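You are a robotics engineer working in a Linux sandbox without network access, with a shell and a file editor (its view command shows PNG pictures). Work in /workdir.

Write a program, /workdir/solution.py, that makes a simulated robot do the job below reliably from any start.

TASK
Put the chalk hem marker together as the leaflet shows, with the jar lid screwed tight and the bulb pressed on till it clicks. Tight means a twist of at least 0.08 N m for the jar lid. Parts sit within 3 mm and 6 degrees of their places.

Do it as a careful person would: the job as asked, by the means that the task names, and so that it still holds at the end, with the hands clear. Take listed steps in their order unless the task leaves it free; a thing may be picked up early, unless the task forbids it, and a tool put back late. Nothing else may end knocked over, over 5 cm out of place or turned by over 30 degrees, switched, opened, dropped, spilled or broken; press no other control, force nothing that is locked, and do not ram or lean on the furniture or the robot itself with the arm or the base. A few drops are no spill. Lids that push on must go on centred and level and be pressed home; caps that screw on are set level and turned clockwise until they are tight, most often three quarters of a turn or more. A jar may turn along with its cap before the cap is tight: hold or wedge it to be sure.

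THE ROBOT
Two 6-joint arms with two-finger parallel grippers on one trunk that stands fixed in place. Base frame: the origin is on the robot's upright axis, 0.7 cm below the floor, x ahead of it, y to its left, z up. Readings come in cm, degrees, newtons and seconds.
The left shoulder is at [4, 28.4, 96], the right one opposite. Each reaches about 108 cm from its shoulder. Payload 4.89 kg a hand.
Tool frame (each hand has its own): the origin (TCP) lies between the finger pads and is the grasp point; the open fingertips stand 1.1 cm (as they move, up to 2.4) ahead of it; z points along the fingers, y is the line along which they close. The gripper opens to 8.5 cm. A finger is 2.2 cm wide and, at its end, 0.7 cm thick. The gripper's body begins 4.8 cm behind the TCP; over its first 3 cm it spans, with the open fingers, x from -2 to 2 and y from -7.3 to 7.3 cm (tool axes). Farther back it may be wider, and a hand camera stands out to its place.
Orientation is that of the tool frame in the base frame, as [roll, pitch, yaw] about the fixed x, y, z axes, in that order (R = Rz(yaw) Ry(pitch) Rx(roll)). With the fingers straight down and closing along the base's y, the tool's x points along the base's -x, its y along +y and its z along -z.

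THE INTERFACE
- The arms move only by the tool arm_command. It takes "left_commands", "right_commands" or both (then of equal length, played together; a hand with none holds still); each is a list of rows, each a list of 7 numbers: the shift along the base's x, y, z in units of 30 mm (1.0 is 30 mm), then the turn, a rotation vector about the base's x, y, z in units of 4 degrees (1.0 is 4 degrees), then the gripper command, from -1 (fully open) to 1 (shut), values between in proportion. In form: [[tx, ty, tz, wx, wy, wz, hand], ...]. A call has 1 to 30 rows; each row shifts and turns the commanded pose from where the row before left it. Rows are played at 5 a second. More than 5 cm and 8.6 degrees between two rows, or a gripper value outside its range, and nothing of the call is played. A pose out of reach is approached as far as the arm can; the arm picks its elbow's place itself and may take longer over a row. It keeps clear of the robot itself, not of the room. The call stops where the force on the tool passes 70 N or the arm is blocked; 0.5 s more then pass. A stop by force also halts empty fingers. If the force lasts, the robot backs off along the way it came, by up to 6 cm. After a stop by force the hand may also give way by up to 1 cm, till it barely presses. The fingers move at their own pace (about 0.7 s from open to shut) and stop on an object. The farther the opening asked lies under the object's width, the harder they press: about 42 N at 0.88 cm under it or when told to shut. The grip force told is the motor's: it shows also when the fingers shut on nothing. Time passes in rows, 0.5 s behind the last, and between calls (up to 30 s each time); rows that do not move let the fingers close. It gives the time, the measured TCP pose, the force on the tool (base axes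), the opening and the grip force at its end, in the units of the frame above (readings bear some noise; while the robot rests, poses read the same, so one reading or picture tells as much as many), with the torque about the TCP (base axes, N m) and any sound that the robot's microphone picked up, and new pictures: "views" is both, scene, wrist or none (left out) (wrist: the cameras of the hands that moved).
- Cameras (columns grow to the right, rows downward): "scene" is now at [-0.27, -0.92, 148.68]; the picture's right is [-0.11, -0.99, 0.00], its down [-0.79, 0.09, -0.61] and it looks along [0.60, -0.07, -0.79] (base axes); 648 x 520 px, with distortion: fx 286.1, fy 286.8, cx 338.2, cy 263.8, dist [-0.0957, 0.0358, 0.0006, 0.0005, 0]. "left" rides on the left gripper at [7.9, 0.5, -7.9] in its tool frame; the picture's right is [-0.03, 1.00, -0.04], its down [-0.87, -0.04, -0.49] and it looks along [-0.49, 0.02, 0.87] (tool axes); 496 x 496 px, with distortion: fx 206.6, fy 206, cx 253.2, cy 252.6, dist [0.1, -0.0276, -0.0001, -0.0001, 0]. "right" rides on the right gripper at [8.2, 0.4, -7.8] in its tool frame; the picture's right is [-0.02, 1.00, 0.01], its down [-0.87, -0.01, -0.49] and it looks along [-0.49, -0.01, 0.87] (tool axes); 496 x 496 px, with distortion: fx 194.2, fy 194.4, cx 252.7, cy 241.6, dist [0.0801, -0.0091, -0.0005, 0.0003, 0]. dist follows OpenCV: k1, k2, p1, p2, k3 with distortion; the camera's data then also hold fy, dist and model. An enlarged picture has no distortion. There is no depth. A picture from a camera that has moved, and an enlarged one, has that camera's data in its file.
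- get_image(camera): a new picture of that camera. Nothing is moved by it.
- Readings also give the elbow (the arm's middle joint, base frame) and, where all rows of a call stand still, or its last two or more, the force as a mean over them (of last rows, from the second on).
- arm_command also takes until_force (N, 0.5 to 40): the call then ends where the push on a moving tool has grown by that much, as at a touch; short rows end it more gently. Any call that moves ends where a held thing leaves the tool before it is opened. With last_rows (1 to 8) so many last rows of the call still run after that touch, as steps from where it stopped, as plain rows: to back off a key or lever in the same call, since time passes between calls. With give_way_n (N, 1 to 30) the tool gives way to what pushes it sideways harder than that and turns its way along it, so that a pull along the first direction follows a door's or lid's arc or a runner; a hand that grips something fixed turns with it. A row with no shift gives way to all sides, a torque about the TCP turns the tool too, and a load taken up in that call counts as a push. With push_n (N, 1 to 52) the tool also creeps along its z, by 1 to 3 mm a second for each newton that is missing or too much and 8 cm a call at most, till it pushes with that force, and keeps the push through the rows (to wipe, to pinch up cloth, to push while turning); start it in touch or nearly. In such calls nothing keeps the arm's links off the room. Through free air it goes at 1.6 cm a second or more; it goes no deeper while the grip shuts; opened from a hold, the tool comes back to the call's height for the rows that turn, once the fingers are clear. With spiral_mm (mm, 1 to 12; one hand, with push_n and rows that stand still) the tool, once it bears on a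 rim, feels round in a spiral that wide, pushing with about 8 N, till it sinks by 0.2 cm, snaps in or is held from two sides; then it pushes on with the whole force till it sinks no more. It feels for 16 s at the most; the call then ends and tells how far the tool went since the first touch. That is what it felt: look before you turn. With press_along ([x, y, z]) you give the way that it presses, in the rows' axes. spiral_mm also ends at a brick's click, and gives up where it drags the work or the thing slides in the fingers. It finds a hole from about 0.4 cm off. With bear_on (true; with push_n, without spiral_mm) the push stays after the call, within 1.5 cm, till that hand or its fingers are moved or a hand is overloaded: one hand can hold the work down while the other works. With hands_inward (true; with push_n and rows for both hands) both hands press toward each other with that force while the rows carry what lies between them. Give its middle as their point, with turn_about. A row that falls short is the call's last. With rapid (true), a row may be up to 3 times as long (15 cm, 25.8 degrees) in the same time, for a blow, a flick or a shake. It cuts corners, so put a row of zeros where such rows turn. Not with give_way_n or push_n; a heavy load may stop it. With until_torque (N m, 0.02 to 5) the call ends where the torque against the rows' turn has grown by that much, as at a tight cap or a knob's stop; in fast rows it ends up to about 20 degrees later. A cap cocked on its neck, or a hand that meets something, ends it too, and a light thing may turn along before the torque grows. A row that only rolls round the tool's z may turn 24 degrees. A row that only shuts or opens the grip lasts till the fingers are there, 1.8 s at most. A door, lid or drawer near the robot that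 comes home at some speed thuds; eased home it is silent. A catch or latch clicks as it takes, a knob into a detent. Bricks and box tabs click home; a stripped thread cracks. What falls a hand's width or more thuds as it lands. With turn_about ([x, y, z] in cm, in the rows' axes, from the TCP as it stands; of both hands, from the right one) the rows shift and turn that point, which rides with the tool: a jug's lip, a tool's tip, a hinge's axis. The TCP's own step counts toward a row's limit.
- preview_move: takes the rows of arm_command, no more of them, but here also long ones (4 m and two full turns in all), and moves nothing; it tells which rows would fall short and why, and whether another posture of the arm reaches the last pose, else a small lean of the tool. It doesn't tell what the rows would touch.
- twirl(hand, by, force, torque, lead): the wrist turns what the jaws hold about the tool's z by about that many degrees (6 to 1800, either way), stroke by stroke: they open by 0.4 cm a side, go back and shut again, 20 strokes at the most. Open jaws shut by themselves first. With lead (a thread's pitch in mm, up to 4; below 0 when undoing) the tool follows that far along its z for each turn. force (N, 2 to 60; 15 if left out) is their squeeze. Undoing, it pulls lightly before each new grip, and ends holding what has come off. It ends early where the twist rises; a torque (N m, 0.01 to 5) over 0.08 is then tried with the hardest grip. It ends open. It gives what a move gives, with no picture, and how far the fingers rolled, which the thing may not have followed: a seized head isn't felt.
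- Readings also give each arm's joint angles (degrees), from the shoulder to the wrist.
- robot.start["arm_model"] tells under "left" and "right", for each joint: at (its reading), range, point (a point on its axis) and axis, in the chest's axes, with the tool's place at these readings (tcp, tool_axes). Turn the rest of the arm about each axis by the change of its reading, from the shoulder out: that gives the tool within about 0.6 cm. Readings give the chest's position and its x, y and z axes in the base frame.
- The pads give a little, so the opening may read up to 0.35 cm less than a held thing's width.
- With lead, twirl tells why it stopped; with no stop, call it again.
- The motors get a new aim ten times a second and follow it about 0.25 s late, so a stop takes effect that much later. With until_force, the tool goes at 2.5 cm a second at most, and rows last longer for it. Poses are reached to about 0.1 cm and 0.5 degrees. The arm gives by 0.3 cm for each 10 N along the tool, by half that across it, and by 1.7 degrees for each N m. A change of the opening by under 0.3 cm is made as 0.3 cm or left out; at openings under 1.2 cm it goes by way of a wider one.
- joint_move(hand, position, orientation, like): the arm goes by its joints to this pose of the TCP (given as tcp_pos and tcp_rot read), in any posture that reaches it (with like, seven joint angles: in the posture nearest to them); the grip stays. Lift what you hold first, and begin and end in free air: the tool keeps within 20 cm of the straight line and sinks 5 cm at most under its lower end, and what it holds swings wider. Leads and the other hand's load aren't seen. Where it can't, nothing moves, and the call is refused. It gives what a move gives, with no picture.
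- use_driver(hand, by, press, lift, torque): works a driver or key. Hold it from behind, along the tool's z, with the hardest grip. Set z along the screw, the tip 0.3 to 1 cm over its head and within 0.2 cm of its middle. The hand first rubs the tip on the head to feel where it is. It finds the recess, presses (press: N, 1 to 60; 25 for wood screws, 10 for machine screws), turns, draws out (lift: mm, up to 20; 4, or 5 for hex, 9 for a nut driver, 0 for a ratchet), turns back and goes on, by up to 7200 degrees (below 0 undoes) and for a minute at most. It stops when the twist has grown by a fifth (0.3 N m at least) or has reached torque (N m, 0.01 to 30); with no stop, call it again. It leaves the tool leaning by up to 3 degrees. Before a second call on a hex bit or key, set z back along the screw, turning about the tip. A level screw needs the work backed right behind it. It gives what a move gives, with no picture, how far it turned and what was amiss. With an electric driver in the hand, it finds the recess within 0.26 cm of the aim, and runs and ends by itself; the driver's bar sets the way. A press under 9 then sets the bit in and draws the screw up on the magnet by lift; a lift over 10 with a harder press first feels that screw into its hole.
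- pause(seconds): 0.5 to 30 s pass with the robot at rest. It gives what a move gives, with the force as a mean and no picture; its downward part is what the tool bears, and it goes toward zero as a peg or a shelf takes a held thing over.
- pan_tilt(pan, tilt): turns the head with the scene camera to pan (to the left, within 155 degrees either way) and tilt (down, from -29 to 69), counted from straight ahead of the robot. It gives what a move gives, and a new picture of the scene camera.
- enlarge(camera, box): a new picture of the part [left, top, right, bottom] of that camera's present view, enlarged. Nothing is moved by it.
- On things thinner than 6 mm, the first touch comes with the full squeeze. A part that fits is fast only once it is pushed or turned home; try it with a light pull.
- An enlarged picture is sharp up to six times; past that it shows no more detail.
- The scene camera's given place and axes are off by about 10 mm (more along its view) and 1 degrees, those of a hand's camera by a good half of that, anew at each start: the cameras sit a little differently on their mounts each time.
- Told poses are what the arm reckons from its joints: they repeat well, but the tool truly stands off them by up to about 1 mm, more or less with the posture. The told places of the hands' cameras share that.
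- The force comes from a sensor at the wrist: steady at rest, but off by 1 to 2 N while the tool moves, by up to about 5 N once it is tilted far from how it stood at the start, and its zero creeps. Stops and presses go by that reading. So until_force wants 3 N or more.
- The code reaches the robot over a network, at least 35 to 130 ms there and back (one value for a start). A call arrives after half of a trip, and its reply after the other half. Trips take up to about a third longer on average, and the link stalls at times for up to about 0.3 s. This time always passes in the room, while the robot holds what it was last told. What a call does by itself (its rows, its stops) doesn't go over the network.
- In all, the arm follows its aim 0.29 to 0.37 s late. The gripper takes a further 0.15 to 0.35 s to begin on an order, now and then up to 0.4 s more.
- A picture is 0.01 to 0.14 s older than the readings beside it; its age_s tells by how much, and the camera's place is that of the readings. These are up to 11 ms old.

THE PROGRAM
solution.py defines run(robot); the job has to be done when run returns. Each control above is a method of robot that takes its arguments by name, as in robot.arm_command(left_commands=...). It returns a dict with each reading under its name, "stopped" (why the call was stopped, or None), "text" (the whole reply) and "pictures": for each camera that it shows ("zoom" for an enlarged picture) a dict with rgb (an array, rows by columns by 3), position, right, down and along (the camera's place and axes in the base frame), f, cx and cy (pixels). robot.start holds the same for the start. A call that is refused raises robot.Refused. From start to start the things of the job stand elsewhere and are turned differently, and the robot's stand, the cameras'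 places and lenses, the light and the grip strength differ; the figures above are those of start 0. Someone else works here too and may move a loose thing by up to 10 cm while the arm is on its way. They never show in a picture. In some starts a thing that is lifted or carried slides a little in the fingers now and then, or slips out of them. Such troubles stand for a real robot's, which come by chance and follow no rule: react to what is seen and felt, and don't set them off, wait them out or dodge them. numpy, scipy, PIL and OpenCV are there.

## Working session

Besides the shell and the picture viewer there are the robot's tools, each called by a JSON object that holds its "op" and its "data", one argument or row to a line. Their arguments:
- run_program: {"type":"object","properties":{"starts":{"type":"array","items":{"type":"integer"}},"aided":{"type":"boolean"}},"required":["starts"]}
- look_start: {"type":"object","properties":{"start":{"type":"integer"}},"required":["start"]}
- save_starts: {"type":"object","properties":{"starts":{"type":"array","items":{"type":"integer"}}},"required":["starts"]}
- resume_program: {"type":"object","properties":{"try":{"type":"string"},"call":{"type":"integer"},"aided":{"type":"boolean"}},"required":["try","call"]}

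Start 0 reads:
t: 0.0
left_tcp_pos: [62.74, 19.99, 103.07]
left_tcp_rot: [180.0, 0.0, 180.0]
left_wrist_force: [0.0, 0.0, 0.0]
left_torque: [0.0, 0.0, 0.0]
left_width: 8.5
left_grip_force: 0.0
left_joint angles: [8.5, 15.5, 0.0, 88.7, 104.3, 90.0, 8.5]
left_elbow: [17.2, 39.61, 136.9]
right_tcp_pos: [65.11, -43.47, 100.46]
right_tcp_rot: [-180.0, 0.0, 180.0]
right_wrist_force: [0.0, 0.0, 0.0]
right_torque: [0.0, 0.0, 0.0]
right_width: 8.5
right_grip_force: 0.0
right_joint angles: [-14.5, 14.2, 0.0, 94.5, 108.7, 90.0, -14.5]
right_elbow: [16.3, -43.9, 137.19]
chest position: [-0.01, 0.0, 96.0]
chest axes: [[1.0, 0.0002, 0.0], [-0.0002, 1.0, 0.0], [0.0, 0.0, 1.0]]
head pan, tilt: [-6.3, 52.5]
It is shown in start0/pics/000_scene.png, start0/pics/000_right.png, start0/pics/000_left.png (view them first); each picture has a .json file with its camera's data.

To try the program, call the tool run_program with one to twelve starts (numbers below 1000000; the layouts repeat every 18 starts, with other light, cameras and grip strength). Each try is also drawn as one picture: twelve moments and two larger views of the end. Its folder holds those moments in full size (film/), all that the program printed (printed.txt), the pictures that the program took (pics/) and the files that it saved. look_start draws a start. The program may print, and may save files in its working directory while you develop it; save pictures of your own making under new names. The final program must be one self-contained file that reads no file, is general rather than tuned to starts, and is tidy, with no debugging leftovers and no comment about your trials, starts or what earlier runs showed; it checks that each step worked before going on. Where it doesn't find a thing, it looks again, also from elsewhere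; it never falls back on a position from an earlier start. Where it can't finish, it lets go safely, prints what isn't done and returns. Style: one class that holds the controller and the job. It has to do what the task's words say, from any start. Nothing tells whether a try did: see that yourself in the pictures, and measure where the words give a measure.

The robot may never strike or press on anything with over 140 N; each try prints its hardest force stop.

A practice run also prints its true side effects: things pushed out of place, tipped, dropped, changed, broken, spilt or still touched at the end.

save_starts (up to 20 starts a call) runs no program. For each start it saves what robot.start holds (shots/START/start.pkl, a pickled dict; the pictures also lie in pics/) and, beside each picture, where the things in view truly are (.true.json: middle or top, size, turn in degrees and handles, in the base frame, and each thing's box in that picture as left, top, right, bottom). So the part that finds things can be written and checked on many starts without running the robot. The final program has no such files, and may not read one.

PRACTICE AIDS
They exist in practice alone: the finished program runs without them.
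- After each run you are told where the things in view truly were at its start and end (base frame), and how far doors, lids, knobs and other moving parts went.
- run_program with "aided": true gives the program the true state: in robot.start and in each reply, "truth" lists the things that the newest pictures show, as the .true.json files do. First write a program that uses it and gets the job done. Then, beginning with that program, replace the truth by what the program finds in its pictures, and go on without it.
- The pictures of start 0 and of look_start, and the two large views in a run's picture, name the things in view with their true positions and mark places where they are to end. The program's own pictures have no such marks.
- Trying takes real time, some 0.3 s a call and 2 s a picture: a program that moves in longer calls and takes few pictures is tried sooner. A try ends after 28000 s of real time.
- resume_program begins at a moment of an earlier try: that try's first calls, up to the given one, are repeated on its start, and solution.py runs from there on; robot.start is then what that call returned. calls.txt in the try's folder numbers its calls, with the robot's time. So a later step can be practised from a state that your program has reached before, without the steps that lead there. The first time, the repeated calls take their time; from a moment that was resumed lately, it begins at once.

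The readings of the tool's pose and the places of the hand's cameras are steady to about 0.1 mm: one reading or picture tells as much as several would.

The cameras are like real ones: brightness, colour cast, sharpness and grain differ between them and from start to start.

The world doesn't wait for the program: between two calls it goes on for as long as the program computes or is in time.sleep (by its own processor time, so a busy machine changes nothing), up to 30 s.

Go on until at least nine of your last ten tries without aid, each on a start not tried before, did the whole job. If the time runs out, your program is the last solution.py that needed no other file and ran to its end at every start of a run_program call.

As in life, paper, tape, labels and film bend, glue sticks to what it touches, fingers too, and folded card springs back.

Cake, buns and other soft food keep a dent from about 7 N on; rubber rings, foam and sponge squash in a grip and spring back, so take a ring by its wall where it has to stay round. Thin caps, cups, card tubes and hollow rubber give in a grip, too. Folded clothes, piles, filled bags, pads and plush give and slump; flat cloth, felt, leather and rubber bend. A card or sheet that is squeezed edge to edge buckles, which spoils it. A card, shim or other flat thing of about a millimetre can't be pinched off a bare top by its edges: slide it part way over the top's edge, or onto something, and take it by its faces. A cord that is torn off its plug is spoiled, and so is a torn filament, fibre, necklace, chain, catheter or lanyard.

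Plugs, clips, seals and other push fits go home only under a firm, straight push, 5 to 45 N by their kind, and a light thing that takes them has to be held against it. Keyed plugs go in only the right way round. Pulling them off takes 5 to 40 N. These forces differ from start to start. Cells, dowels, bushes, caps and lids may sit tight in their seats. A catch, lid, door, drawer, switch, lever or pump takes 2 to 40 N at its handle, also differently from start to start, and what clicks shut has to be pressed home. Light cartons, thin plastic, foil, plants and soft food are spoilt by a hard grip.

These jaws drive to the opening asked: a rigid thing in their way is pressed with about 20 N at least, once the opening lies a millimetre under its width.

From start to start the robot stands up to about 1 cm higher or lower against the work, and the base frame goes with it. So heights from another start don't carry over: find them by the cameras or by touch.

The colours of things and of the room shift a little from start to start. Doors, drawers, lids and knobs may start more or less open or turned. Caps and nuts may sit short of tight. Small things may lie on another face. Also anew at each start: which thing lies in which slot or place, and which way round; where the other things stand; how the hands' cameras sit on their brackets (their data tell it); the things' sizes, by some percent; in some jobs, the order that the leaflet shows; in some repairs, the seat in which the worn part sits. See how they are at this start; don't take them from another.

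```bash
cd /workdir && ls -laR . | head -50 && cat start0/pics/*.json; nproc; free -g; python3 -c "import cv2, scipy, numpy; print(cv2.__version__, scipy.__version__, numpy.__version__)"
```

```text
.:
total 16
drwxr-xr-x  4 agent agent 4096 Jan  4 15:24 .
drwxr-xr-x 22 root  root  4096 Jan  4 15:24 ..
drwxr-xr-x  2 agent agent 4096 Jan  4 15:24 pics
drwxr-xr-x  3 agent agent 4096 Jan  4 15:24 start0

./pics:
total 8
drwxr-xr-x 2 agent agent 4096 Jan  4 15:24 .
drwxr-xr-x 4 agent agent 4096 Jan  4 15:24 ..

./start0:
total 12
drwxr-xr-x 3 agent agent 4096 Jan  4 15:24 .
drwxr-xr-x 4 agent agent 4096 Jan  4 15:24 ..
drwxr-xr-x 2 agent agent 4096 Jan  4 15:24 pics

./start0/pics:
total 1176
drwxr-xr-x 2 agent agent   4096 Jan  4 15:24 .
drwxr-xr-x 3 agent agent   4096 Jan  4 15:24 ..
-rw-r--r-- 1 agent agent    273 Jan  1  1970 000_left.json
-rw-r--r-- 1 agent agent 335903 Jan  1  1970 000_left.png
-rw-r--r-- 1 agent agent    278 Jan  1  1970 000_right.json
-rw-r--r-- 1 agent agent 378469 Jan  1  1970 000_right.png
-rw-r--r-- 1 agent agent    274 Jan  1  1970 000_scene.json
-rw-r--r-- 1 agent agent 459441 Jan  1  1970 000_scene.png
{"position": [54.87, 20.47, 110.95], "right": [0.0278, 0.9988, 0.0401], "down": [0.8725, -0.0439, 0.4867], "along": [0.4878, 0.0214, -0.8727], "f": 206.6, "cx": 253.2, "cy": 252.6, "fy": 206.0, "dist": [0.1, -0.0276, -0.0001, -0.0001, 0], "model": "radial", "age_s": 0.029}{"position": [56.84, -43.04, 108.34], "right": [0.0154, 0.9999, -0.0072], "down": [0.8743, -0.0099, 0.4853], "along": [0.4852, -0.0138, -0.8743], "f": 194.2, "cx": 252.7, "cy": 241.6, "fy": 194.4, "dist": [0.0801, -0.0091, -0.0005, 0.0003, 0], "model": "radial", "age_s": 0.037}{"position": [-0.27, -0.92, 148.68], "right": [-0.1091, -0.994, 0.0], "down": [-0.7888, 0.0866, -0.6086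], "along": [0.6049, -0.0664, -0.7935], "f": 286.1, "cx": 338.2, "cy": 263.8, "fy": 286.8, "dist": [-0.0957, 0.0358, 0.0006, 0.0005, 0], "model": "radial", "age_s": 0.041}2
               total        used        free      shared  buff/cache   available
Mem:               3           0           3           0           0           3
Swap:              0           0           0
4.12.0 1.16.1 2.3.5
```

View /workdir/start0/pics/000_scene.png

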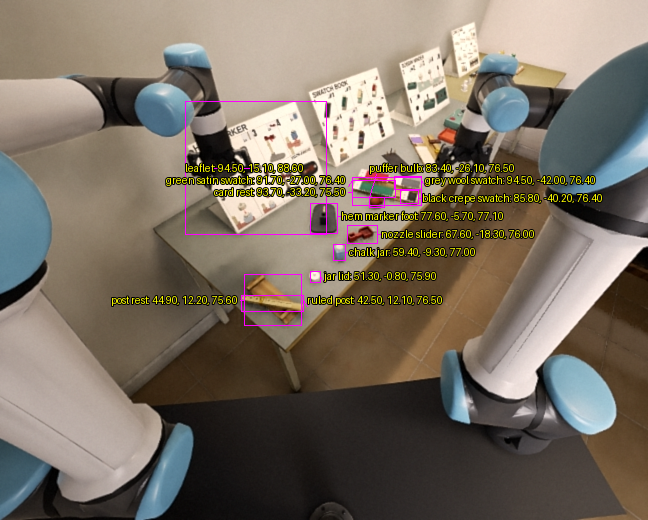

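View /workdir/start0/pics/000_right.png

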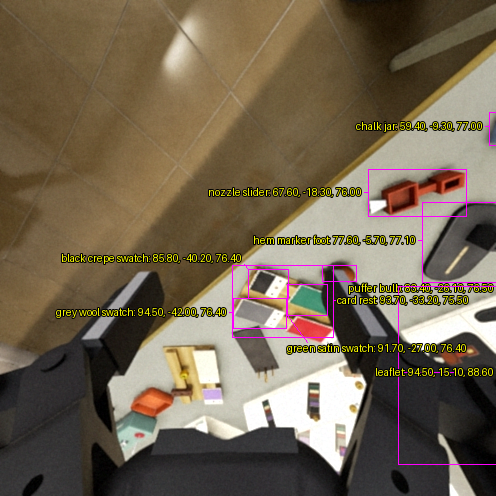

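View /workdir/start0/pics/000_left.png

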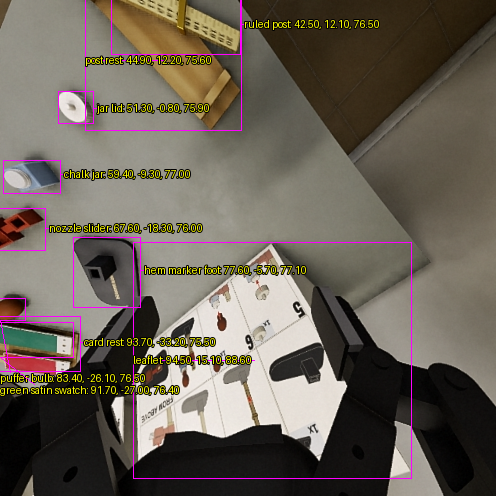

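{"op": "save_starts", "data": {
  "starts": [0,1,2,3,4,5,6,7,8,9,10,11,12,13,14,15,16,17]
}}

```text
shots/0: start.pkl, pics/000_scene.true.json, pics/000_right.true.json, pics/000_left.true.json
shots/1: start.pkl, pics/000_scene.true.json, pics/000_right.true.json, pics/000_left.true.json
shots/2: start.pkl, pics/000_scene.true.json, pics/000_right.true.json, pics/000_left.true.json
shots/3: start.pkl, pics/000_scene.true.json, pics/000_right.true.json, pics/000_left.true.json
shots/4: start.pkl, pics/000_scene.true.json, pics/000_right.true.json, pics/000_left.true.json
shots/5: start.pkl, pics/000_scene.true.json, pics/000_right.true.json, pics/000_left.true.json
shots/6: start.pkl, pics/000_scene.true.json, pics/000_right.true.json, pics/000_left.true.json
shots/7: start.pkl, pics/000_scene.true.json, pics/000_right.true.json, pics/000_left.true.json
shots/8: start.pkl, pics/000_scene.true.json, pics/000_right.true.json, pics/000_left.true.json
shots/9: start.pkl, pics/000_scene.true.json, pics/000_right.true.json, pics/000_left.true.json
shots/10: start.pkl, pics/000_scene.true.json, pics/000_right.true.json, pics/000_left.true.json
shots/11: start.pkl, pics/000_scene.true.json, pics/000_right.true.json, pics/000_left.true.json
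shots/12: start.pkl, pics/000_scene.true.json, pics/000_right.true.json, pics/000_left.true.json
shots/13: start.pkl, pics/000_scene.true.json, pics/000_right.true.json, pics/000_left.true.json
shots/14: start.pkl, pics/000_scene.true.json, pics/000_right.true.json, pics/000_left.true.json
shots/15: start.pkl, pics/000_scene.true.json, pics/000_right.true.json, pics/000_left.true.json
shots/16: start.pkl, pics/000_scene.true.json, pics/000_right.true.json, pics/000_left.true.json
shots/17: start.pkl, pics/000_scene.true.json, pics/000_right.true.json, pics/000_left.true.json
```

```bash
cd /workdir && ls shots/0 shots/0/pics && cat shots/0/pics/000_scene.true.json && python3 -c "
import pickle
s=pickle.load(open('shots/0/start.pkl','rb'))
for k,v in s.items():
    if k=='pictures':
        for c,p in v.items(): print(c,{a:(b if a!='rgb' else b.shape) for a,b in p.items()})
    else: print(k,':',v)
"
```

```text
shots/0:
pics
start.pkl

shots/0/pics:
000_left.json
000_left.png
000_left.true.json
000_right.json
000_right.png
000_right.true.json
000_scene.json
000_scene.png
000_scene.true.json
{"time_s": 0.0, "things": [{"name": "hem marker foot", "centre": [77.6, -5.7, 77.1], "size": [15.4, 9.8, 4.8], "yaw": -7.0, "tilt": 0, "foot_top_z": [74.7, 79.5], "box": [310, 203, 337, 233]}, {"name": "ruled post", "centre": [42.5, 12.1, 76.5], "size": [2.4, 1.9, 18.6], "yaw": -19.0, "tilt": 96, "foot_top_z": [74.6, 78.3], "box": [241, 295, 303, 311]}, {"name": "nozzle slider", "centre": [67.6, -18.3, 76.0], "size": [11.1, 3.9, 2.6], "yaw": -67.0, "tilt": 0, "foot_top_z": [74.7, 77.3], "box": [347, 225, 377, 243]}, {"name": "chalk jar", "centre": [59.4, -9.3, 77.0], "size": [3.1, 3.1, 4.7], "yaw": -166.0, "tilt": 0, "foot_top_z": [74.7, 79.4], "box": [333, 244, 345, 260]}, {"name":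 "jar lid", "centre": [51.3, -0.8, 75.9], "size": [3.2, 3.2, 2.3], "yaw": -57.0, "tilt": 0, "foot_top_z": [74.7, 77.0], "box": [310, 271, 320, 282]}, {"name": "puffer bulb", "centre": [83.4, -26.1, 76.5], "size": [3.9, 3.9, 5.6], "yaw": -70.0, "tilt": 76, "foot_top_z": [73.9, 79.1], "box": [369, 197, 384, 207]}, {"name": "black crepe swatch", "centre": [85.8, -40.2, 76.4], "size": [5.6, 6.5, 0.3], "yaw": -24.0, "tilt": 0, "foot_top_z": [76.2, 76.5], "box": [400, 190, 418, 203]}, {"name": "post rest", "centre": [44.9, 12.2, 75.6], "size": [6.2, 18.7, 1.7], "yaw": -47.0, "tilt": 0, "foot_top_z": [74.7, 76.4], "box": [244, 274, 301, 325]}, {"name": "leaflet", "centre": [94.5, 15.1, 88.6], "size": [44.1, 20.2, 27.9], "yaw": -49.0, "tilt": 0, "foot_top_z": [74.7, 102.6], "box": [185, 101, 326, 234]}, {"name": "grey wool swatch", "centre": [94.5, -42.0, 76.4], "size": [5.6, 10.5, 0.3], "yaw": -24.0, "tilt": 0, "foot_top_z": [76.2, 76.5], "box": [394, 176, 421, 189]}, {"name": "card rest", "centre": [93.7, -33.2, 75.5], "size": [13.5, 27.0, 1.5], "yaw": -24.0, "tilt": 0, "foot_top_z": [74.7, 76.2], "box": [352, 177, 421, 205]}, {"name": "green satin swatch", "centre": [91.7, -27.0, 76.4], "size": [5.6, 16.5, 0.3], "yaw": -24.0, "tilt": 0, "foot_top_z": [76.2, 76.5], "box": [352, 180, 395, 197]}]}stopped : None
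text : t: 0.0
left_tcp_pos: [62.74, 19.99, 103.07]
left_tcp_rot: [180.0, 0.0, 180.0]
left_wrist_force: [0.0, 0.0, 0.0]
left_torque: [0.0, 0.0, 0.0]
left_width: 8.5
left_grip_force: 0.0
left_joint angles: [8.5, 15.5, 0.0, 88.7, 104.3, 90.0, 8.5]
left_elbow: [17.2, 39.61, 136.9]
right_tcp_pos: [65.11, -43.47, 100.46]
right_tcp_rot: [-180.0, 0.0, 180.0]
right_wrist_force: [0.0, 0.0, 0.0]
right_torque: [0.0, 0.0, 0.0]
right_width: 8.5
right_grip_force: 0.0
right_joint angles: [-14.5, 14.2, 0.0, 94.5, 108.7, 90.0, -14.5]
right_elbow: [16.3, -43.9, 137.19]
chest position: [-0.01, 0.0, 96.0]
chest axes: [[1.0, 0.0002, 0.0], [-0.0002, 1.0, 0.0], [0.0, 0.0, 1.0]]
head pan, tilt: [-6.3, 52.5]
t : 0.0
left_tcp_pos : [62.74, 19.99, 103.07]
left_tcp_rot : [180.0, 0.0, 180.0]
left_wrist_force : [0.0, 0.0, 0.0]
left_torque : [0.0, 0.0, 0.0]
left_width : 8.5
left_grip_force : 0.0
left_joint angles : [8.5, 15.5, 0.0, 88.7, 104.3, 90.0, 8.5]
left_elbow : [17.2, 39.61, 136.9]
right_tcp_pos : [65.11, -43.47, 100.46]
right_tcp_rot : [-180.0, 0.0, 180.0]
right_wrist_force : [0.0, 0.0, 0.0]
right_torque : [0.0, 0.0, 0.0]
right_width : 8.5
right_grip_force : 0.0
right_joint angles : [-14.5, 14.2, 0.0, 94.5, 108.7, 90.0, -14.5]
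right_elbow : [16.3, -43.9, 137.19]
chest position : [-0.01, 0.0, 96.0]
chest axes : [[1.0, 0.0002, 0.0], [-0.0002, 1.0, 0.0], [0.0, 0.0, 1.0]]
head pan, tilt : [-6.3, 52.5]
scene {'position': array([ -0.27,  -0.92, 148.68]), 'right': array([-0.1091, -0.994 ,  0.    ]), 'down': array([-0.7888,  0.0866, -0.6086]), 'along': array([ 0.6049, -0.0664, -0.7935]), 'f': 286.1, 'cx': 338.2, 'cy': 263.8, 'fy': 286.8, 'dist': array([-0.0957,  0.0358,  0.0006,  0.0005,  0.    ]), 'model': 'radial', 'age_s': 0.041, 'rgb': (520, 648, 3)}
right {'position': array([ 56.84, -43.04, 108.34]), 'right': array([ 0.0154,  0.9999, -0.0072]), 'down': array([ 0.8743, -0.0099,  0.4853]), 'along': array([ 0.4852, -0.0138, -0.8743]), 'f': 194.2, 'cx': 252.7, 'cy': 241.6, 'fy': 194.4, 'dist': array([ 0.0801, -0.0091, -0.0005,  0.0003,  0.    ]), 'model': 'radial', 'age_s': 0.037, 'rgb': (496, 496, 3)}
left {'position': array([ 54.87,  20.47, 110.95]), 'right': array([0.0278, 0.9988, 0.0401]), 'down': array([ 0.8725, -0.0439,  0.4867]), 'along': array([ 0.4878,  0.0214, -0.8727]), 'f': 206.6, 'cx': 253.2, 'cy': 252.6, 'fy': 206.0, 'dist': array([ 0.1   , -0.0276, -0.0001, -0.0001,  0.    ]), 'model': 'radial', 'age_s': 0.029, 'rgb': (496, 496, 3)}
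arm_model : {'left': {'at': [8.48, 15.55, 0.0, 88.74, 104.28, 89.98, 8.51], 'range': [[-170.0, 170.0], [-95.0, 112.0], [0.0, 0.0], [2.0, 164.0], [-66.0, 273.0], [-170.0, 170.0], [-175.0, 175.0]], 'point': [[6.0, 42.0, 0.0], [3.96, 28.35, 0.0], [3.96, 28.35, 0.0], [17.17, 39.63, 40.94], [54.74, 34.02, 31.27], [52.86, 21.46, 31.27], [62.75, 19.98, 21.27]], 'axis': [[0.0, 0.0, -1.0], [0.1475, 0.9891, 0.0], [0.0, 0.0, 0.0], [0.1475, 0.9891, 0.0], [-0.1475, -0.9891, 0.0], [0.9891, -0.1475, -0.0001], [0.0001, 0.0003, 1.0]], 'slides': [False, False, False, False, False, False, False], 'tcp': [62.75, 19.98, 7.06], 'tool_axes': [[-1.0, -0.0005, 0.0001], [-0.0005, 1.0, -0.0003], [-0.0001, -0.0003, -1.0]]}, 'right': {'at': [-14.54, 14.21, 0.0, 94.47, 108.69, 89.98, -14.55], 'range': [[-170.0, 170.0], [-95.0, 112.0], [0.0, 0.0], [2.0, 164.0], [-66.0, 273.0], [-170.0, 170.0], [-175.0, 175.0]], 'point': [[6.0, -42.0, 0.0], [9.47, -28.64, 0.0], [9.47, -28.64, 0.0], [16.27, -43.94, 41.2], [52.22, -53.27, 28.65], [55.41, -40.97, 28.65], [65.09, -43.48, 18.65]], 'axis': [[0.0, 0.0, 1.0], [0.2511, 0.968, 0.0], [0.0, 0.0, 0.0], [0.2511, 0.968, 0.0], [-0.2511, -0.968, 0.0], [-0.968, 0.2511, -0.0002], [0.0003, 0.0002, -1.0]], 'slides': [False, False, False, False, False, False, False], 'tcp': [65.09, -43.48, 4.44], 'tool_axes': [[-1.0, -0.0001, -0.0003], [-0.0001, 1.0, 0.0002], [0.0003, 0.0002, -1.0]]}}
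```

```bash
cd /workdir && python3 -c "
import json,pickle
for i in range(18):
    s=pickle.load(open(f'shots/{i}/start.pkl','rb'))
    th={}
    for c in ['scene','left','right']:
        for t in json.load(open(f'shots/{i}/pics/000_{c}.true.json'))['things']: th[t['name']]=t
    print('== start',i,s['left_tcp_pos'],s['left_tcp_rot'],s['right_tcp_pos'],s['right_tcp_rot'],s['head pan, tilt'], s['chest position'])
    for n in ['hem marker foot','ruled post','nozzle slider','chalk jar','jar lid','puffer bulb','post rest','leaflet']:
        t=th.pop(n,None)
        if t: print('  ',n,t['centre'],t['size'],t['yaw'],t['tilt'],t['foot_top_z'])
        else: print('  ',n,'--')
    print('   others:',[(n,t['centre'][:2]) for n,t in th.items()])
"
python3 -c "
from PIL import Image
import pickle
for k in range(3):
    W=Image.new('RGB',(648*3,520*2))
    for j in range(6):
        i=k*6+j
        s=pickle.load(open(f'/workdir/shots/{i}/start.pkl','rb'))
        W.paste(Image.fromarray(s['pictures']['scene']['rgb']),((j%3)*648,(j//3)*520))
    W.save(f'/tmp/m{k}.png')
"
```

```text
== start 0 [62.74, 19.99, 103.07] [180.0, 0.0, 180.0] [65.11, -43.47, 100.46] [-180.0, 0.0, 180.0] [-6.3, 52.5] [-0.01, 0.0, 96.0]
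   hem marker foot [77.6, -5.7, 77.1] [15.4, 9.8, 4.8] -7.0 0 [74.7, 79.5]
   ruled post [42.5, 12.1, 76.5] [2.4, 1.9, 18.6] -19.0 96 [74.6, 78.3]
   nozzle slider [67.6, -18.3, 76.0] [11.1, 3.9, 2.6] -67.0 0 [74.7, 77.3]
   chalk jar [59.4, -9.3, 77.0] [3.1, 3.1, 4.7] -166.0 0 [74.7, 79.4]
   jar lid [51.3, -0.8, 75.9] [3.2, 3.2, 2.3] -57.0 0 [74.7, 77.0]
   puffer bulb [83.4, -26.1, 76.5] [3.9, 3.9, 5.6] -70.0 76 [73.9, 79.1]
   post rest [44.9, 12.2, 75.6] [6.2, 18.7, 1.7] -47.0 0 [74.7, 76.4]
   leaflet [94.5, 15.1, 88.6] [44.1, 20.2, 27.9] -49.0 0 [74.7, 102.6]
   others: [('black crepe swatch', [85.8, -40.2]), ('grey wool swatch', [94.5, -42.0]), ('card rest', [93.7, -33.2]), ('green satin swatch', [91.7, -27.0])]
== start 1 [68.04, 42.72, 102.08] [-180.0, 0.1, -180.0] [60.32, -10.79, 106.52] [180.0, 0.0, -180.0] [20.2, 54.1] [-0.0, 0.0, 96.0]
   hem marker foot [54.8, 19.6, 76.4] [16.1, 10.3, 5.1] -157.0 0 [73.8, 78.9]
   ruled post [40.5, 32.8, 76.0] [2.5, 2.0, 19.5] -56.0 90 [75.0, 77.0]
   nozzle slider [69.2, 10.5, 75.2] [11.6, 4.0, 2.7] 171.0 0 [73.8, 76.6]
   chalk jar [62.1, 2.9, 76.3] [3.3, 3.3, 4.9] -100.0 0 [73.8, 78.7]
   jar lid [77.7, 0.4, 75.0] [3.3, 3.3, 2.4] -146.0 0 [73.8, 76.3]
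   puffer bulb [39.3, 13.2, 75.7] [4.1, 4.1, 5.8] 19.0 76 [73.0, 78.4]
   post rest [43.0, 31.9, 74.6] [5.9, 17.6, 1.6] -46.0 0 [73.8, 75.4]
   leaflet [78.1, 38.1, 87.5] [43.2, 19.8, 27.3] -43.0 0 [73.8, 101.1]
   others: [('black crepe swatch', [76.1, -13.9]), ('grey wool swatch', [80.8, -21.1]), ('card rest', [86.3, -14.6]), ('green satin swatch', [89.2, -9.0])]
== start 2 [59.92, 28.23, 99.32] [-179.9, 0.0, 179.9] [51.91, -21.13, 103.06] [-180.0, 0.0, 180.0] [8.4, 51.3] [-0.02, -0.0, 95.98]
   hem marker foot [58.4, 11.3, 75.5] [15.7, 10.0, 5.0] -147.0 0 [73.0, 78.0]
   ruled post [44.8, 25.9, 75.2] [2.5, 1.9, 19.1] -50.0 90 [74.2, 76.1]
   nozzle slider [71.5, -12.6, 74.4] [11.3, 3.9, 2.7] 4.0 0 [73.0, 75.7]
   chalk jar [52.8, 1.6, 75.4] [3.2, 3.2, 4.8] 174.0 0 [73.0, 77.8]
   jar lid [72.6, 0.9, 74.2] [3.2, 3.2, 2.4] -107.0 0 [73.1, 75.4]
   puffer bulb [82.5, -2.5, 74.9] [4.0, 4.0, 5.7] -170.0 76 [72.2, 77.5]
   post rest [45.0, 22.9, 73.8] [5.8, 17.5, 1.6] -43.0 0 [73.0, 74.6]
   leaflet [79.3, 28.7, 85.9] [40.8, 18.7, 25.8] -51.0 0 [73.0, 98.8]
   others: [('black crepe swatch', [78.5, -28.8])]
== start 3 [55.99, -1.87, 107.31] [180.0, 0.0, 180.0] [45.91, -41.8, 105.87] [-179.9, 0.0, -179.9] [-24.0, 48.9] [-0.0, 0.01, 96.0]
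   hem marker foot [67.5, -15.6, 75.7] [15.6, 10.0, 4.9] -174.0 0 [73.2, 78.2]
   ruled post [62.3, -4.7, 75.5] [2.5, 1.9, 18.9] -67.0 90 [74.5, 76.4]
   nozzle slider [57.1, -45.7, 74.6] [11.3, 3.9, 2.7] -92.0 0 [73.2, 75.9]
   chalk jar [76.3, -37.5, 75.6] [3.2, 3.2, 4.7] 105.0 0 [73.2, 78.0]
   jar lid [51.8, -14.4, 74.4] [3.2, 3.2, 2.4] -179.0 0 [73.2, 75.6]
   puffer bulb [64.4, -28.9, 75.0] [4.0, 4.0, 5.7] 89.0 75 [71.9, 78.2]
   post rest [65.4, -4.9, 74.1] [6.0, 18.0, 1.6] -72.0 0 [73.2, 74.9]
   leaflet --
   others: [('black crepe swatch', [60.9, -68.0])]
== start 4 [46.74, -8.03, 101.58] [-180.0, 0.0, 180.0] [43.29, -61.92, 100.08] [-180.0, -0.1, 180.0] [-37.6, 47.5] [-0.0, -0.0, 95.99]
   hem marker foot [62.6, -35.8, 75.7] [15.9, 10.1, 5.0] 9.0 0 [73.2, 78.2]
   ruled post [62.8, -20.8, 75.4] [2.5, 1.9, 19.2] -61.0 90 [74.4, 76.3]
   nozzle slider [42.7, -69.6, 74.5] [11.4, 4.0, 2.7] -69.0 0 [73.2, 75.9]
   chalk jar [48.8, -45.7, 75.6] [3.2, 3.2, 4.8] 61.0 0 [73.2, 78.0]
   jar lid [60.1, -66.6, 74.4] [3.3, 3.3, 2.4] 174.0 0 [73.2, 75.6]
   puffer bulb [59.6, -60.2, 75.0] [4.0, 4.0, 5.8] -124.0 76 [72.3, 77.7]
   post rest [63.5, -21.9, 74.0] [6.3, 18.8, 1.6] -65.0 0 [73.2, 74.8]
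   leaflet --
   others: [('black crepe swatch', [43.6, -83.1]), ('green satin swatch', [57.9, -81.0]), ('card rest', [53.8, -86.0]), ('grey wool swatch', [46.8, -91.5]), ('red satin swatch', [61.1, -89.3])]
== start 5 [46.5, -9.32, 104.25] [-179.9, 0.0, 180.0] [46.22, -50.86, 102.17] [180.0, 0.1, -179.8] [-33.3, 48.7] [-0.01, -0.0, 95.99]
   hem marker foot [64.5, -34.6, 77.1] [16.4, 10.4, 5.2] -88.0 0 [74.5, 79.7]
   ruled post [53.8, -20.8, 75.9] [2.6, 2.0, 19.8] -80.0 85 [74.1, 77.8]
   nozzle slider [50.6, -55.8, 75.9] [11.8, 4.1, 2.8] 63.0 0 [74.5, 77.3]
   chalk jar [57.2, -68.8, 77.0] [3.3, 3.3, 5.0] -95.0 0 [74.5, 79.5]
   jar lid [51.1, -40.0, 75.8] [3.4, 3.4, 2.5] -54.0 0 [74.5, 77.0]
   puffer bulb [48.0, -67.7, 76.4] [4.2, 4.2, 5.9] 73.0 76 [73.7, 79.2]
   post rest [56.2, -21.7, 75.3] [5.8, 17.3, 1.5] -53.0 0 [74.5, 76.0]
   leaflet --
   others: [('black crepe swatch', [46.0, -83.9]), ('green satin swatch', [60.7, -82.5])]
== start 6 [65.59, 29.47, 98.9] [180.0, 0.0, 179.9] [59.55, -28.71, 100.43] [180.0, -0.1, 179.9] [4.2, 51.0] [-0.0, -0.0, 96.02]
   hem marker foot [53.8, 12.7, 76.9] [15.7, 10.0, 5.0] 13.0 0 [74.5, 79.4]
   ruled post [46.2, 27.1, 76.7] [2.5, 1.9, 19.1] -37.0 90 [75.7, 77.6]
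   nozzle slider [74.5, -12.2, 75.8] [11.3, 3.9, 2.7] 103.0 0 [74.5, 77.1]
   chalk jar [78.4, 14.9, 76.9] [3.2, 3.2, 4.8] -34.0 0 [74.5, 79.2]
   jar lid [81.5, -2.8, 75.7] [3.2, 3.2, 2.4] 85.0 0 [74.5, 76.9]
   puffer bulb [70.6, 0.9, 76.3] [4.0, 4.0, 5.7] -7.0 76 [73.6, 78.9]
   post rest [43.9, 25.8, 75.3] [5.9, 17.8, 1.6] -59.0 0 [74.5, 76.1]
   leaflet [84.2, 35.5, 87.3] [40.6, 18.6, 25.7] -60.0 0 [74.5, 100.1]
   others: [('black crepe swatch', [88.7, -21.8]), ('grey wool swatch', [95.8, -27.1])]
== start 7 [56.0, -1.89, 103.03] [180.0, 0.0, -180.0] [46.1, -56.97, 102.85] [180.0, 0.0, -180.0] [-28.7, 45.9] [0.0, 0.01, 96.0]
   hem marker foot [68.6, -42.3, 76.5] [15.5, 9.8, 4.9] -161.0 0 [74.1, 79.0]
   ruled post [65.3, -18.6, 76.3] [2.4, 1.9, 18.7] -73.0 90 [75.4, 77.2]
   nozzle slider [59.1, -31.7, 75.4] [11.1, 3.9, 2.6] 10.0 0 [74.1, 76.7]
   chalk jar [68.0, -31.7, 76.5] [3.1, 3.1, 4.7] -2.0 0 [74.1, 78.8]
   jar lid [49.9, -67.8, 75.3] [3.2, 3.2, 2.3] 113.0 0 [74.1, 76.5]
   puffer bulb [62.4, -60.2, 75.9] [3.9, 3.9, 5.6] -18.0 76 [73.3, 78.5]
   post rest [65.3, -18.6, 74.9] [6.4, 19.2, 1.6] -73.0 0 [74.1, 75.7]
   leaflet --
   others: [('black crepe swatch', [50.8, -79.4]), ('green satin swatch', [65.7, -78.6]), ('card rest', [60.9, -83.3]), ('grey wool swatch', [53.2, -88.2])]
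== start 8 [56.48, 31.01, 108.61] [-180.0, 0.0, -180.0] [61.42, -23.26, 98.61] [-180.0, 0.0, 179.9] [6.1, 51.7] [0.01, -0.0, 96.0]
   hem marker foot [46.2, 13.7, 76.8] [16.1, 10.2, 5.1] 44.0 0 [74.2, 79.3]
   ruled post [39.8, 20.6, 76.5] [2.5, 1.9, 19.5] -48.0 90 [75.5, 77.4]
   nozzle slider [58.5, -0.9, 75.6] [11.6, 4.0, 2.7] -78.0 0 [74.2, 77.0]
   chalk jar [67.0, 8.9, 76.7] [3.3, 3.3, 4.9] 157.0 0 [74.2, 79.1]
   jar lid [88.7, -9.1, 75.5] [3.3, 3.3, 2.4] -62.0 0 [74.2, 76.7]
   puffer bulb [66.6, 22.0, 76.1] [4.1, 4.1, 5.8] -142.0 76 [73.4, 78.8]
   post rest [39.8, 20.6, 75.1] [5.8, 17.3, 1.6] -48.0 0 [74.2, 75.9]
   leaflet [88.0, 26.9, 87.8] [43.1, 19.7, 27.2] -38.0 0 [74.2, 101.4]
   others: [('black crepe swatch', [75.6, -26.0]), ('grey wool swatch', [81.8, -32.6]), ('card rest', [86.3, -24.8]), ('green satin swatch', [88.2, -18.5]), ('red satin swatch', [94.5, -25.0])]
== start 9 [69.51, 31.03, 99.55] [-179.9, 0.0, -179.8] [52.72, -19.04, 101.58] [180.0, 0.0, 180.0] [-0.4, 47.1] [0.02, 0.01, 95.99]
   hem marker foot [68.4, 2.4, 76.2] [16.0, 10.2, 5.1] 114.0 0 [73.7, 78.7]
   ruled post [54.0, 10.2, 74.6] [2.5, 1.9, 19.4] -58.0 88 [73.3, 75.9]
   nozzle slider [99.6, -8.7, 75.0] [11.6, 4.0, 2.7] 82.0 0 [73.7, 76.4]
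   chalk jar [64.2, -14.8, 76.1] [3.3, 3.3, 4.9] -93.0 0 [73.7, 78.5]
   jar lid [80.8, 5.7, 74.9] [3.3, 3.3, 2.4] -2.0 0 [73.7, 76.1]
   puffer bulb [85.9, -17.6, 75.5] [4.1, 4.1, 5.8] -93.0 76 [72.8, 78.2]
   post rest [54.8, 16.8, 74.5] [6.0, 17.9, 1.7] -66.0 180 [73.7, 75.4]
   leaflet [93.0, 23.1, 86.2] [39.5, 18.1, 24.9] -66.0 0 [73.7, 98.6]
   others: []
== start 10 [58.4, 22.25, 109.36] [180.0, 0.0, 180.0] [64.86, -31.32, 104.22] [-180.0, 0.0, 179.9] [3.7, 49.1] [0.01, -0.02, 96.01]
   hem marker foot [55.7, 3.2, 77.0] [15.4, 9.8, 4.9] -56.0 0 [74.6, 79.5]
   ruled post [51.4, 19.3, 76.9] [2.4, 1.9, 18.7] 116.0 90 [76.0, 77.8]
   nozzle slider [63.7, -14.4, 75.9] [11.1, 3.9, 2.6] -88.0 0 [74.6, 77.2]
   chalk jar [83.0, -5.0, 77.0] [3.1, 3.1, 4.7] -111.0 0 [74.6, 79.3]
   jar lid [74.4, 2.1, 75.8] [3.2, 3.2, 2.3] 140.0 0 [74.6, 77.0]
   puffer bulb [77.9, -20.0, 76.4] [3.9, 3.9, 5.6] -141.0 76 [73.8, 79.0]
   post rest [51.8, 22.3, 75.5] [6.3, 18.9, 1.7] -51.0 0 [74.6, 76.3]
   leaflet [90.3, 22.3, 88.9] [45.3, 20.8, 28.6] -50.0 0 [74.6, 103.2]
   others: [('black crepe swatch', [84.4, -28.4]), ('grey wool swatch', [89.9, -35.0]), ('card rest', [94.6, -27.8]), ('green satin swatch', [96.8, -21.9])]
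== start 11 [51.46, 22.18, 107.12] [-179.9, 0.0, -180.0] [62.35, -32.54, 101.44] [-180.0, 0.0, 180.0] [3.7, 50.9] [-0.0, 0.03, 95.99]
   hem marker foot [68.6, 8.4, 77.3] [16.3, 10.4, 5.1] 167.0 0 [74.7, 79.9]
   ruled post [44.0, 18.4, 76.4] [2.6, 2.0, 19.8] -52.0 84 [74.3, 78.6]
   nozzle slider [73.8, -15.0, 76.1] [11.8, 4.1, 2.8] 110.0 0 [74.7, 77.5]
   chalk jar [64.8, -2.2, 77.2] [3.3, 3.3, 4.9] -55.0 0 [74.7, 79.7]
   jar lid [89.6, -8.3, 76.0] [3.4, 3.4, 2.5] -107.0 0 [74.7, 77.2]
   puffer bulb [83.0, -11.9, 76.6] [4.2, 4.2, 5.9] 6.0 76 [73.9, 79.4]
   post rest [48.6, 15.1, 75.6] [5.9, 17.7, 1.7] -15.0 0 [74.7, 76.4]
   leaflet [89.0, 29.6, 87.5] [40.2, 18.4, 25.4] -37.0 0 [74.7, 100.2]
   others: [('black crepe swatch', [90.2, -30.1]), ('green satin swatch', [94.8, -15.9]), ('grey wool swatch', [99.4, -30.9])]
== start 12 [68.56, 35.36, 106.18] [180.0, 0.0, -180.0] [60.17, -29.91, 102.92] [-180.0, 0.0, 180.0] [1.7, 56.4] [0.0, -0.0, 95.99]
   hem marker foot [48.4, -0.8, 75.7] [15.5, 9.9, 4.9] 168.0 0 [73.2, 78.1]
   ruled post [52.1, 29.2, 75.3] [2.4, 1.9, 18.8] -76.0 96 [73.3, 77.2]
   nozzle slider [62.1, 16.1, 74.5] [11.2, 3.9, 2.6] 25.0 0 [73.2, 75.8]
   chalk jar [60.3, -16.3, 75.6] [3.2, 3.2, 4.7] 138.0 0 [73.2, 77.9]
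   jar lid [53.9, -15.8, 74.4] [3.2, 3.2, 2.4] -121.0 0 [73.2, 75.6]
   puffer bulb [41.1, 20.5, 75.0] [4.0, 4.0, 5.6] 61.0 75 [71.8, 78.2]
   post rest [57.5, 30.1, 74.0] [5.8, 17.3, 1.6] -74.0 0 [73.2, 74.8]
   leaflet [83.9, 5.6, 85.8] [39.8, 18.2, 25.1] -102.0 0 [73.2, 98.3]
   others: [('green satin swatch', [59.1, -34.2]), ('card rest', [53.4, -36.9]), ('red satin swatch', [58.5, -42.8]), ('black crepe swatch', [45.8, -30.3]), ('grey wool swatch', [45.2, -38.8]), ('swatch book back', [45.3, -54.1])]
== start 13 [54.84, 29.06, 105.81] [180.0, -0.1, -179.9] [53.34, -17.25, 100.43] [-180.0, 0.0, -180.0] [10.2, 57.4] [-0.01, 0.01, 96.0]
   hem marker foot [34.1, 14.8, 77.0] [16.4, 10.4, 5.2] 112.0 0 [74.5, 79.6]
   ruled post [51.9, 35.0, 76.6] [2.6, 2.0, 19.9] -89.0 90 [75.6, 77.6]
   nozzle slider [56.4, 9.8, 75.8] [11.8, 4.1, 2.8] 22.0 0 [74.5, 77.2]
   chalk jar [44.6, -13.0, 76.9] [3.3, 3.3, 5.0] 56.0 0 [74.5, 79.4]
   jar lid [38.7, -15.8, 75.7] [3.4, 3.4, 2.5] -70.0 0 [74.5, 76.9]
   puffer bulb [34.6, -8.7, 76.3] [4.2, 4.2, 5.9] -96.0 75 [73.0, 79.7]
   post rest [53.8, 34.9, 75.2] [5.6, 16.7, 1.5] -98.0 0 [74.5, 76.0]
   leaflet [77.4, 5.2, 87.4] [41.0, 18.8, 25.9] -86.0 0 [74.5, 100.4]
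   others: [('green satin swatch', [43.0, -32.8]), ('red satin swatch', [44.3, -41.4]), ('card rest', [38.0, -36.7]), ('black crepe swatch', [28.9, -31.9]), ('grey wool swatch', [30.3, -40.5]), ('swatch book back', [42.6, -50.7])]
== start 14 [66.43, 33.19, 102.29] [-180.0, 0.0, 180.0] [55.94, -22.92, 106.63] [-180.0, 0.0, -180.0] [6.3, 52.8] [-0.01, -0.01, 95.99]
   hem marker foot [60.0, 15.4, 75.7] [16.2, 10.3, 5.1] 130.0 0 [73.2, 78.3]
   ruled post [44.9, 24.2, 75.1] [2.5, 2.0, 19.6] -48.0 96 [73.1, 77.1]
   nozzle slider [71.5, -15.7, 74.6] [11.7, 4.1, 2.7] -131.0 0 [73.2, 75.9]
   chalk jar [75.8, 3.1, 75.6] [3.3, 3.3, 4.9] 141.0 0 [73.2, 78.1]
   jar lid [56.2, 0.9, 74.4] [3.3, 3.3, 2.4] -92.0 0 [73.2, 75.6]
   puffer bulb [78.9, -19.2, 75.0] [4.1, 4.1, 5.9] 173.0 75 [71.8, 78.3]
   post rest [45.2, 27.3, 74.0] [5.8, 17.3, 1.7] -30.0 0 [73.2, 74.9]
   leaflet [84.2, 30.3, 86.5] [42.3, 19.4, 26.7] -44.0 0 [73.2, 99.9]
   others: [('black crepe swatch', [87.4, -26.8])]
== start 15 [51.68, 21.68, 104.14] [180.0, 0.0, 180.0] [62.44, -29.06, 107.65] [180.0, 0.0, 180.0] [-11.4, 46.3] [-0.01, -0.02, 95.99]
   hem marker foot [57.1, 4.8, 76.0] [15.7, 10.0, 5.0] -125.0 0 [73.5, 78.5]
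   ruled post [48.7, 17.9, 75.2] [2.5, 1.9, 19.1] -46.0 94 [73.5, 77.0]
   nozzle slider [73.6, -14.6, 74.8] [11.3, 3.9, 2.7] -64.0 0 [73.5, 76.2]
   chalk jar [79.2, -9.3, 75.9] [3.2, 3.2, 4.8] -42.0 0 [73.5, 78.3]
   jar lid [86.9, -4.5, 74.7] [3.2, 3.2, 2.4] -52.0 0 [73.5, 75.9]
   puffer bulb [72.8, 18.6, 75.3] [4.0, 4.0, 5.7] 57.0 76 [72.7, 78.0]
   post rest [49.4, 20.0, 74.3] [6.2, 18.7, 1.6] -20.0 0 [73.5, 75.0]
   leaflet [82.8, 31.1, 86.2] [40.1, 18.4, 25.3] -49.0 0 [73.5, 98.8]
   others: [('black crepe swatch', [84.9, -20.9]), ('grey wool swatch', [91.5, -26.3])]
== start 16 [50.9, 41.93, 105.06] [180.0, -0.1, -179.9] [55.85, -4.84, 101.56] [180.0, 0.0, -180.0] [10.5, 52.0] [-0.02, -0.0, 95.98]
   hem marker foot [58.6, 19.8, 76.2] [16.5, 10.5, 5.2] -47.0 0 [73.6, 78.8]
   ruled post [40.0, 26.2, 75.8] [2.6, 2.0, 20.0] -43.0 90 [74.8, 76.8]
   nozzle slider [49.1, 9.3, 75.0] [11.9, 4.1, 2.8] -59.0 0 [73.6, 76.4]
   chalk jar [70.3, 7.5, 76.1] [3.4, 3.4, 5.0] 135.0 0 [73.6, 78.6]
   jar lid [70.6, 1.4, 74.8] [3.4, 3.4, 2.5] 122.0 0 [73.6, 76.1]
   puffer bulb [82.2, 4.0, 75.5] [4.2, 4.2, 6.0] -11.0 76 [72.7, 78.3]
   post rest [36.7, 25.1, 74.4] [6.2, 18.7, 1.6] -36.0 0 [73.6, 75.2]
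   leaflet [80.6, 36.3, 86.2] [40.0, 18.3, 25.3] -33.0 0 [73.6, 98.8]
   others: [('black crepe swatch', [79.9, -21.0]), ('green satin swatch', [87.6, -8.7]), ('card rest', [88.6, -15.2])]
== start 17 [55.18, 31.02, 105.8] [180.0, 0.0, -180.0] [57.92, -15.66, 105.22] [180.0, 0.0, -180.0] [5.9, 48.0] [-0.01, -0.02, 95.99]
   hem marker foot [69.0, 10.3, 76.9] [15.5, 9.9, 4.9] -71.0 0 [74.5, 79.4]
   ruled post [57.4, 31.5, 76.7] [2.4, 1.9, 18.8] -46.0 90 [75.8, 77.6]
   nozzle slider [55.4, 7.7, 75.8] [11.2, 3.9, 2.6] 135.0 0 [74.5, 77.1]
   chalk jar [79.2, 15.9, 76.8] [3.2, 3.2, 4.7] -159.0 0 [74.5, 79.2]
   jar lid [75.3, -2.2, 75.6] [3.2, 3.2, 2.4] 0.0 0 [74.5, 76.8]
   puffer bulb [76.8, -15.2, 76.3] [3.9, 3.9, 5.6] 44.0 76 [73.7, 78.9]
   post rest [54.5, 30.8, 75.3] [5.7, 17.1, 1.7] -39.0 0 [74.5, 76.1]
   leaflet [89.7, 31.5, 86.8] [39.1, 17.9, 24.7] -58.0 0 [74.5, 99.2]
   others: [('black crepe swatch', [83.9, -26.5]), ('green satin swatch', [91.3, -13.5])]
```

View /tmp/m0.png

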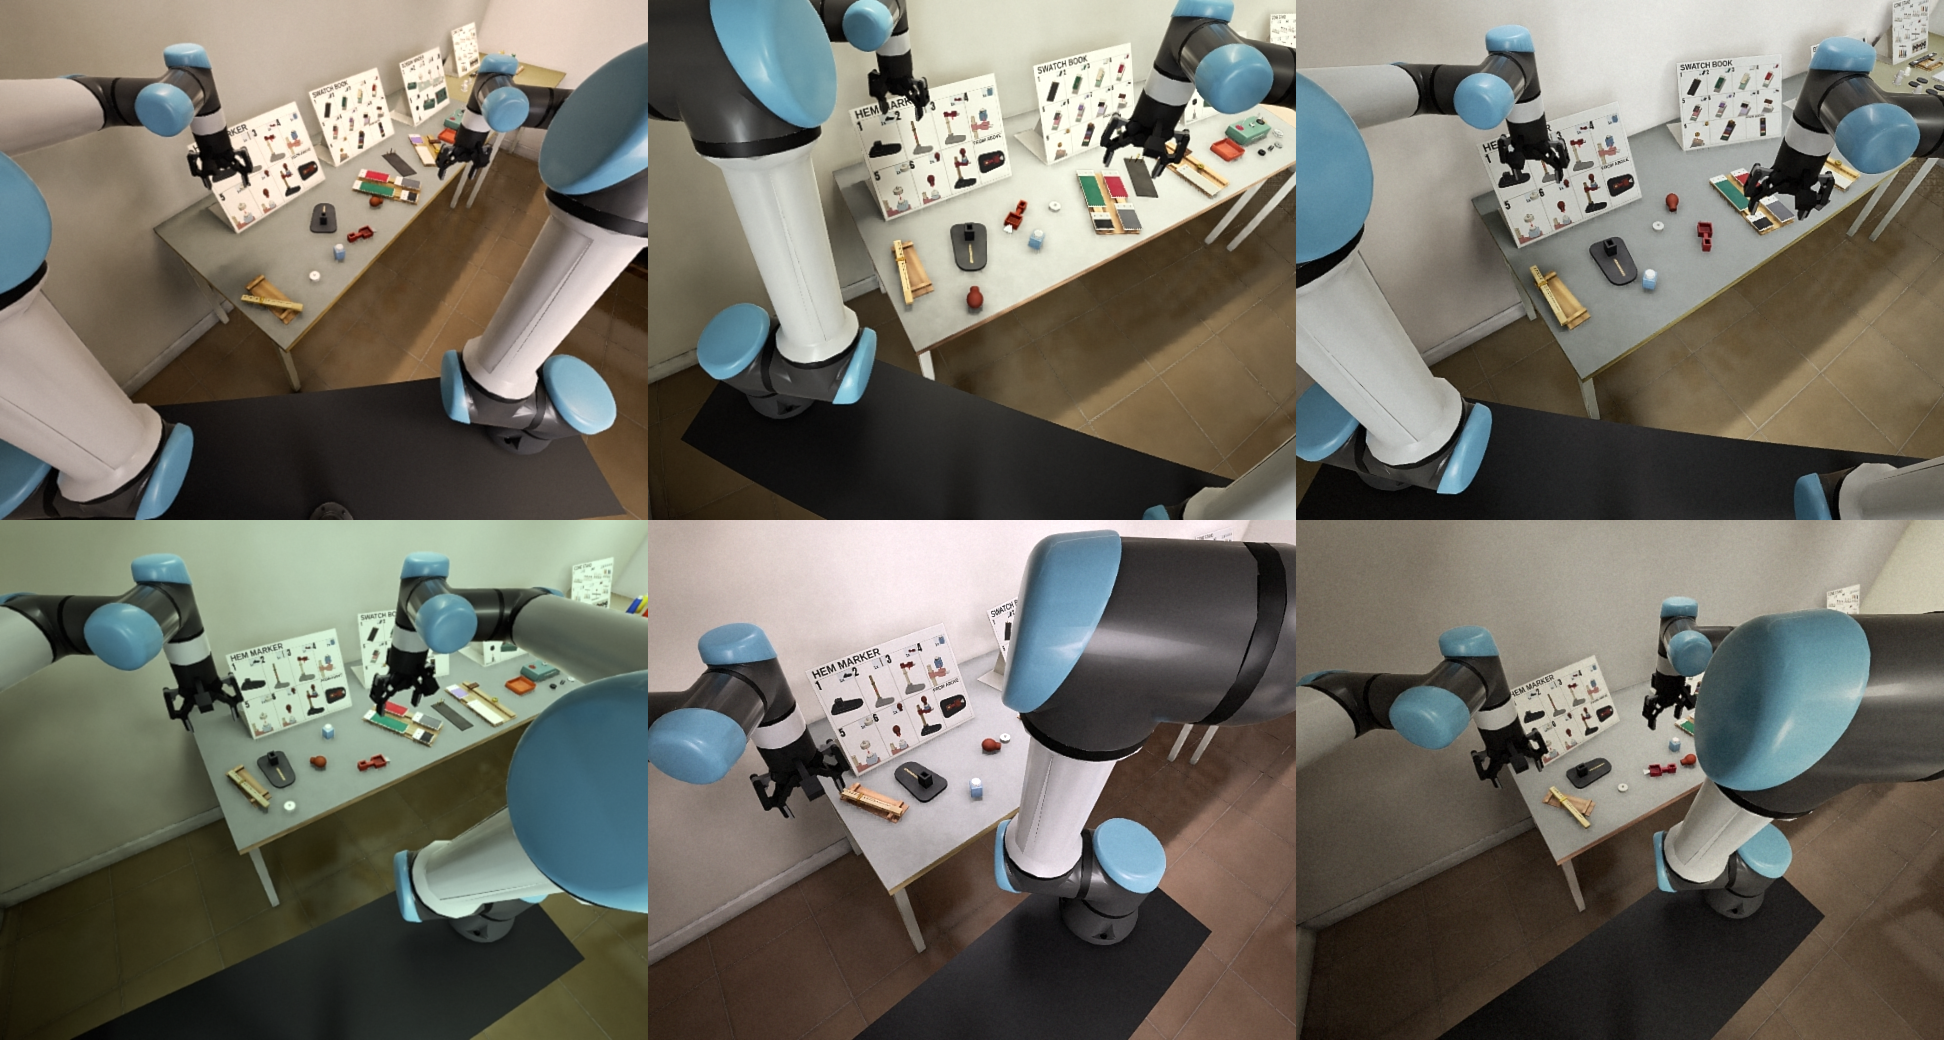

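```bash
cd /workdir && cat > solution.py <<'EOF'
import numpy as np
def run(robot):
    tr = robot.start.get('truth')
    print(type(tr), tr)
    r = robot.enlarge(camera='scene', box=[140,90,340,270])
    p = r['pictures']['zoom']; print({k:(v if k!='rgb' else v.shape) for k,v in p.items()})
    print(r['text'])
    for b in ([150,130,240,210],[230,95,320,185],[165,190,255,265],[245,160,335,240],[185,255,270,315],[235,230,310,290],[310,245,350,290],[325,200,375,245]):
        robot.enlarge(camera='scene', box=b)
EOF
```

```text
(no output)
```

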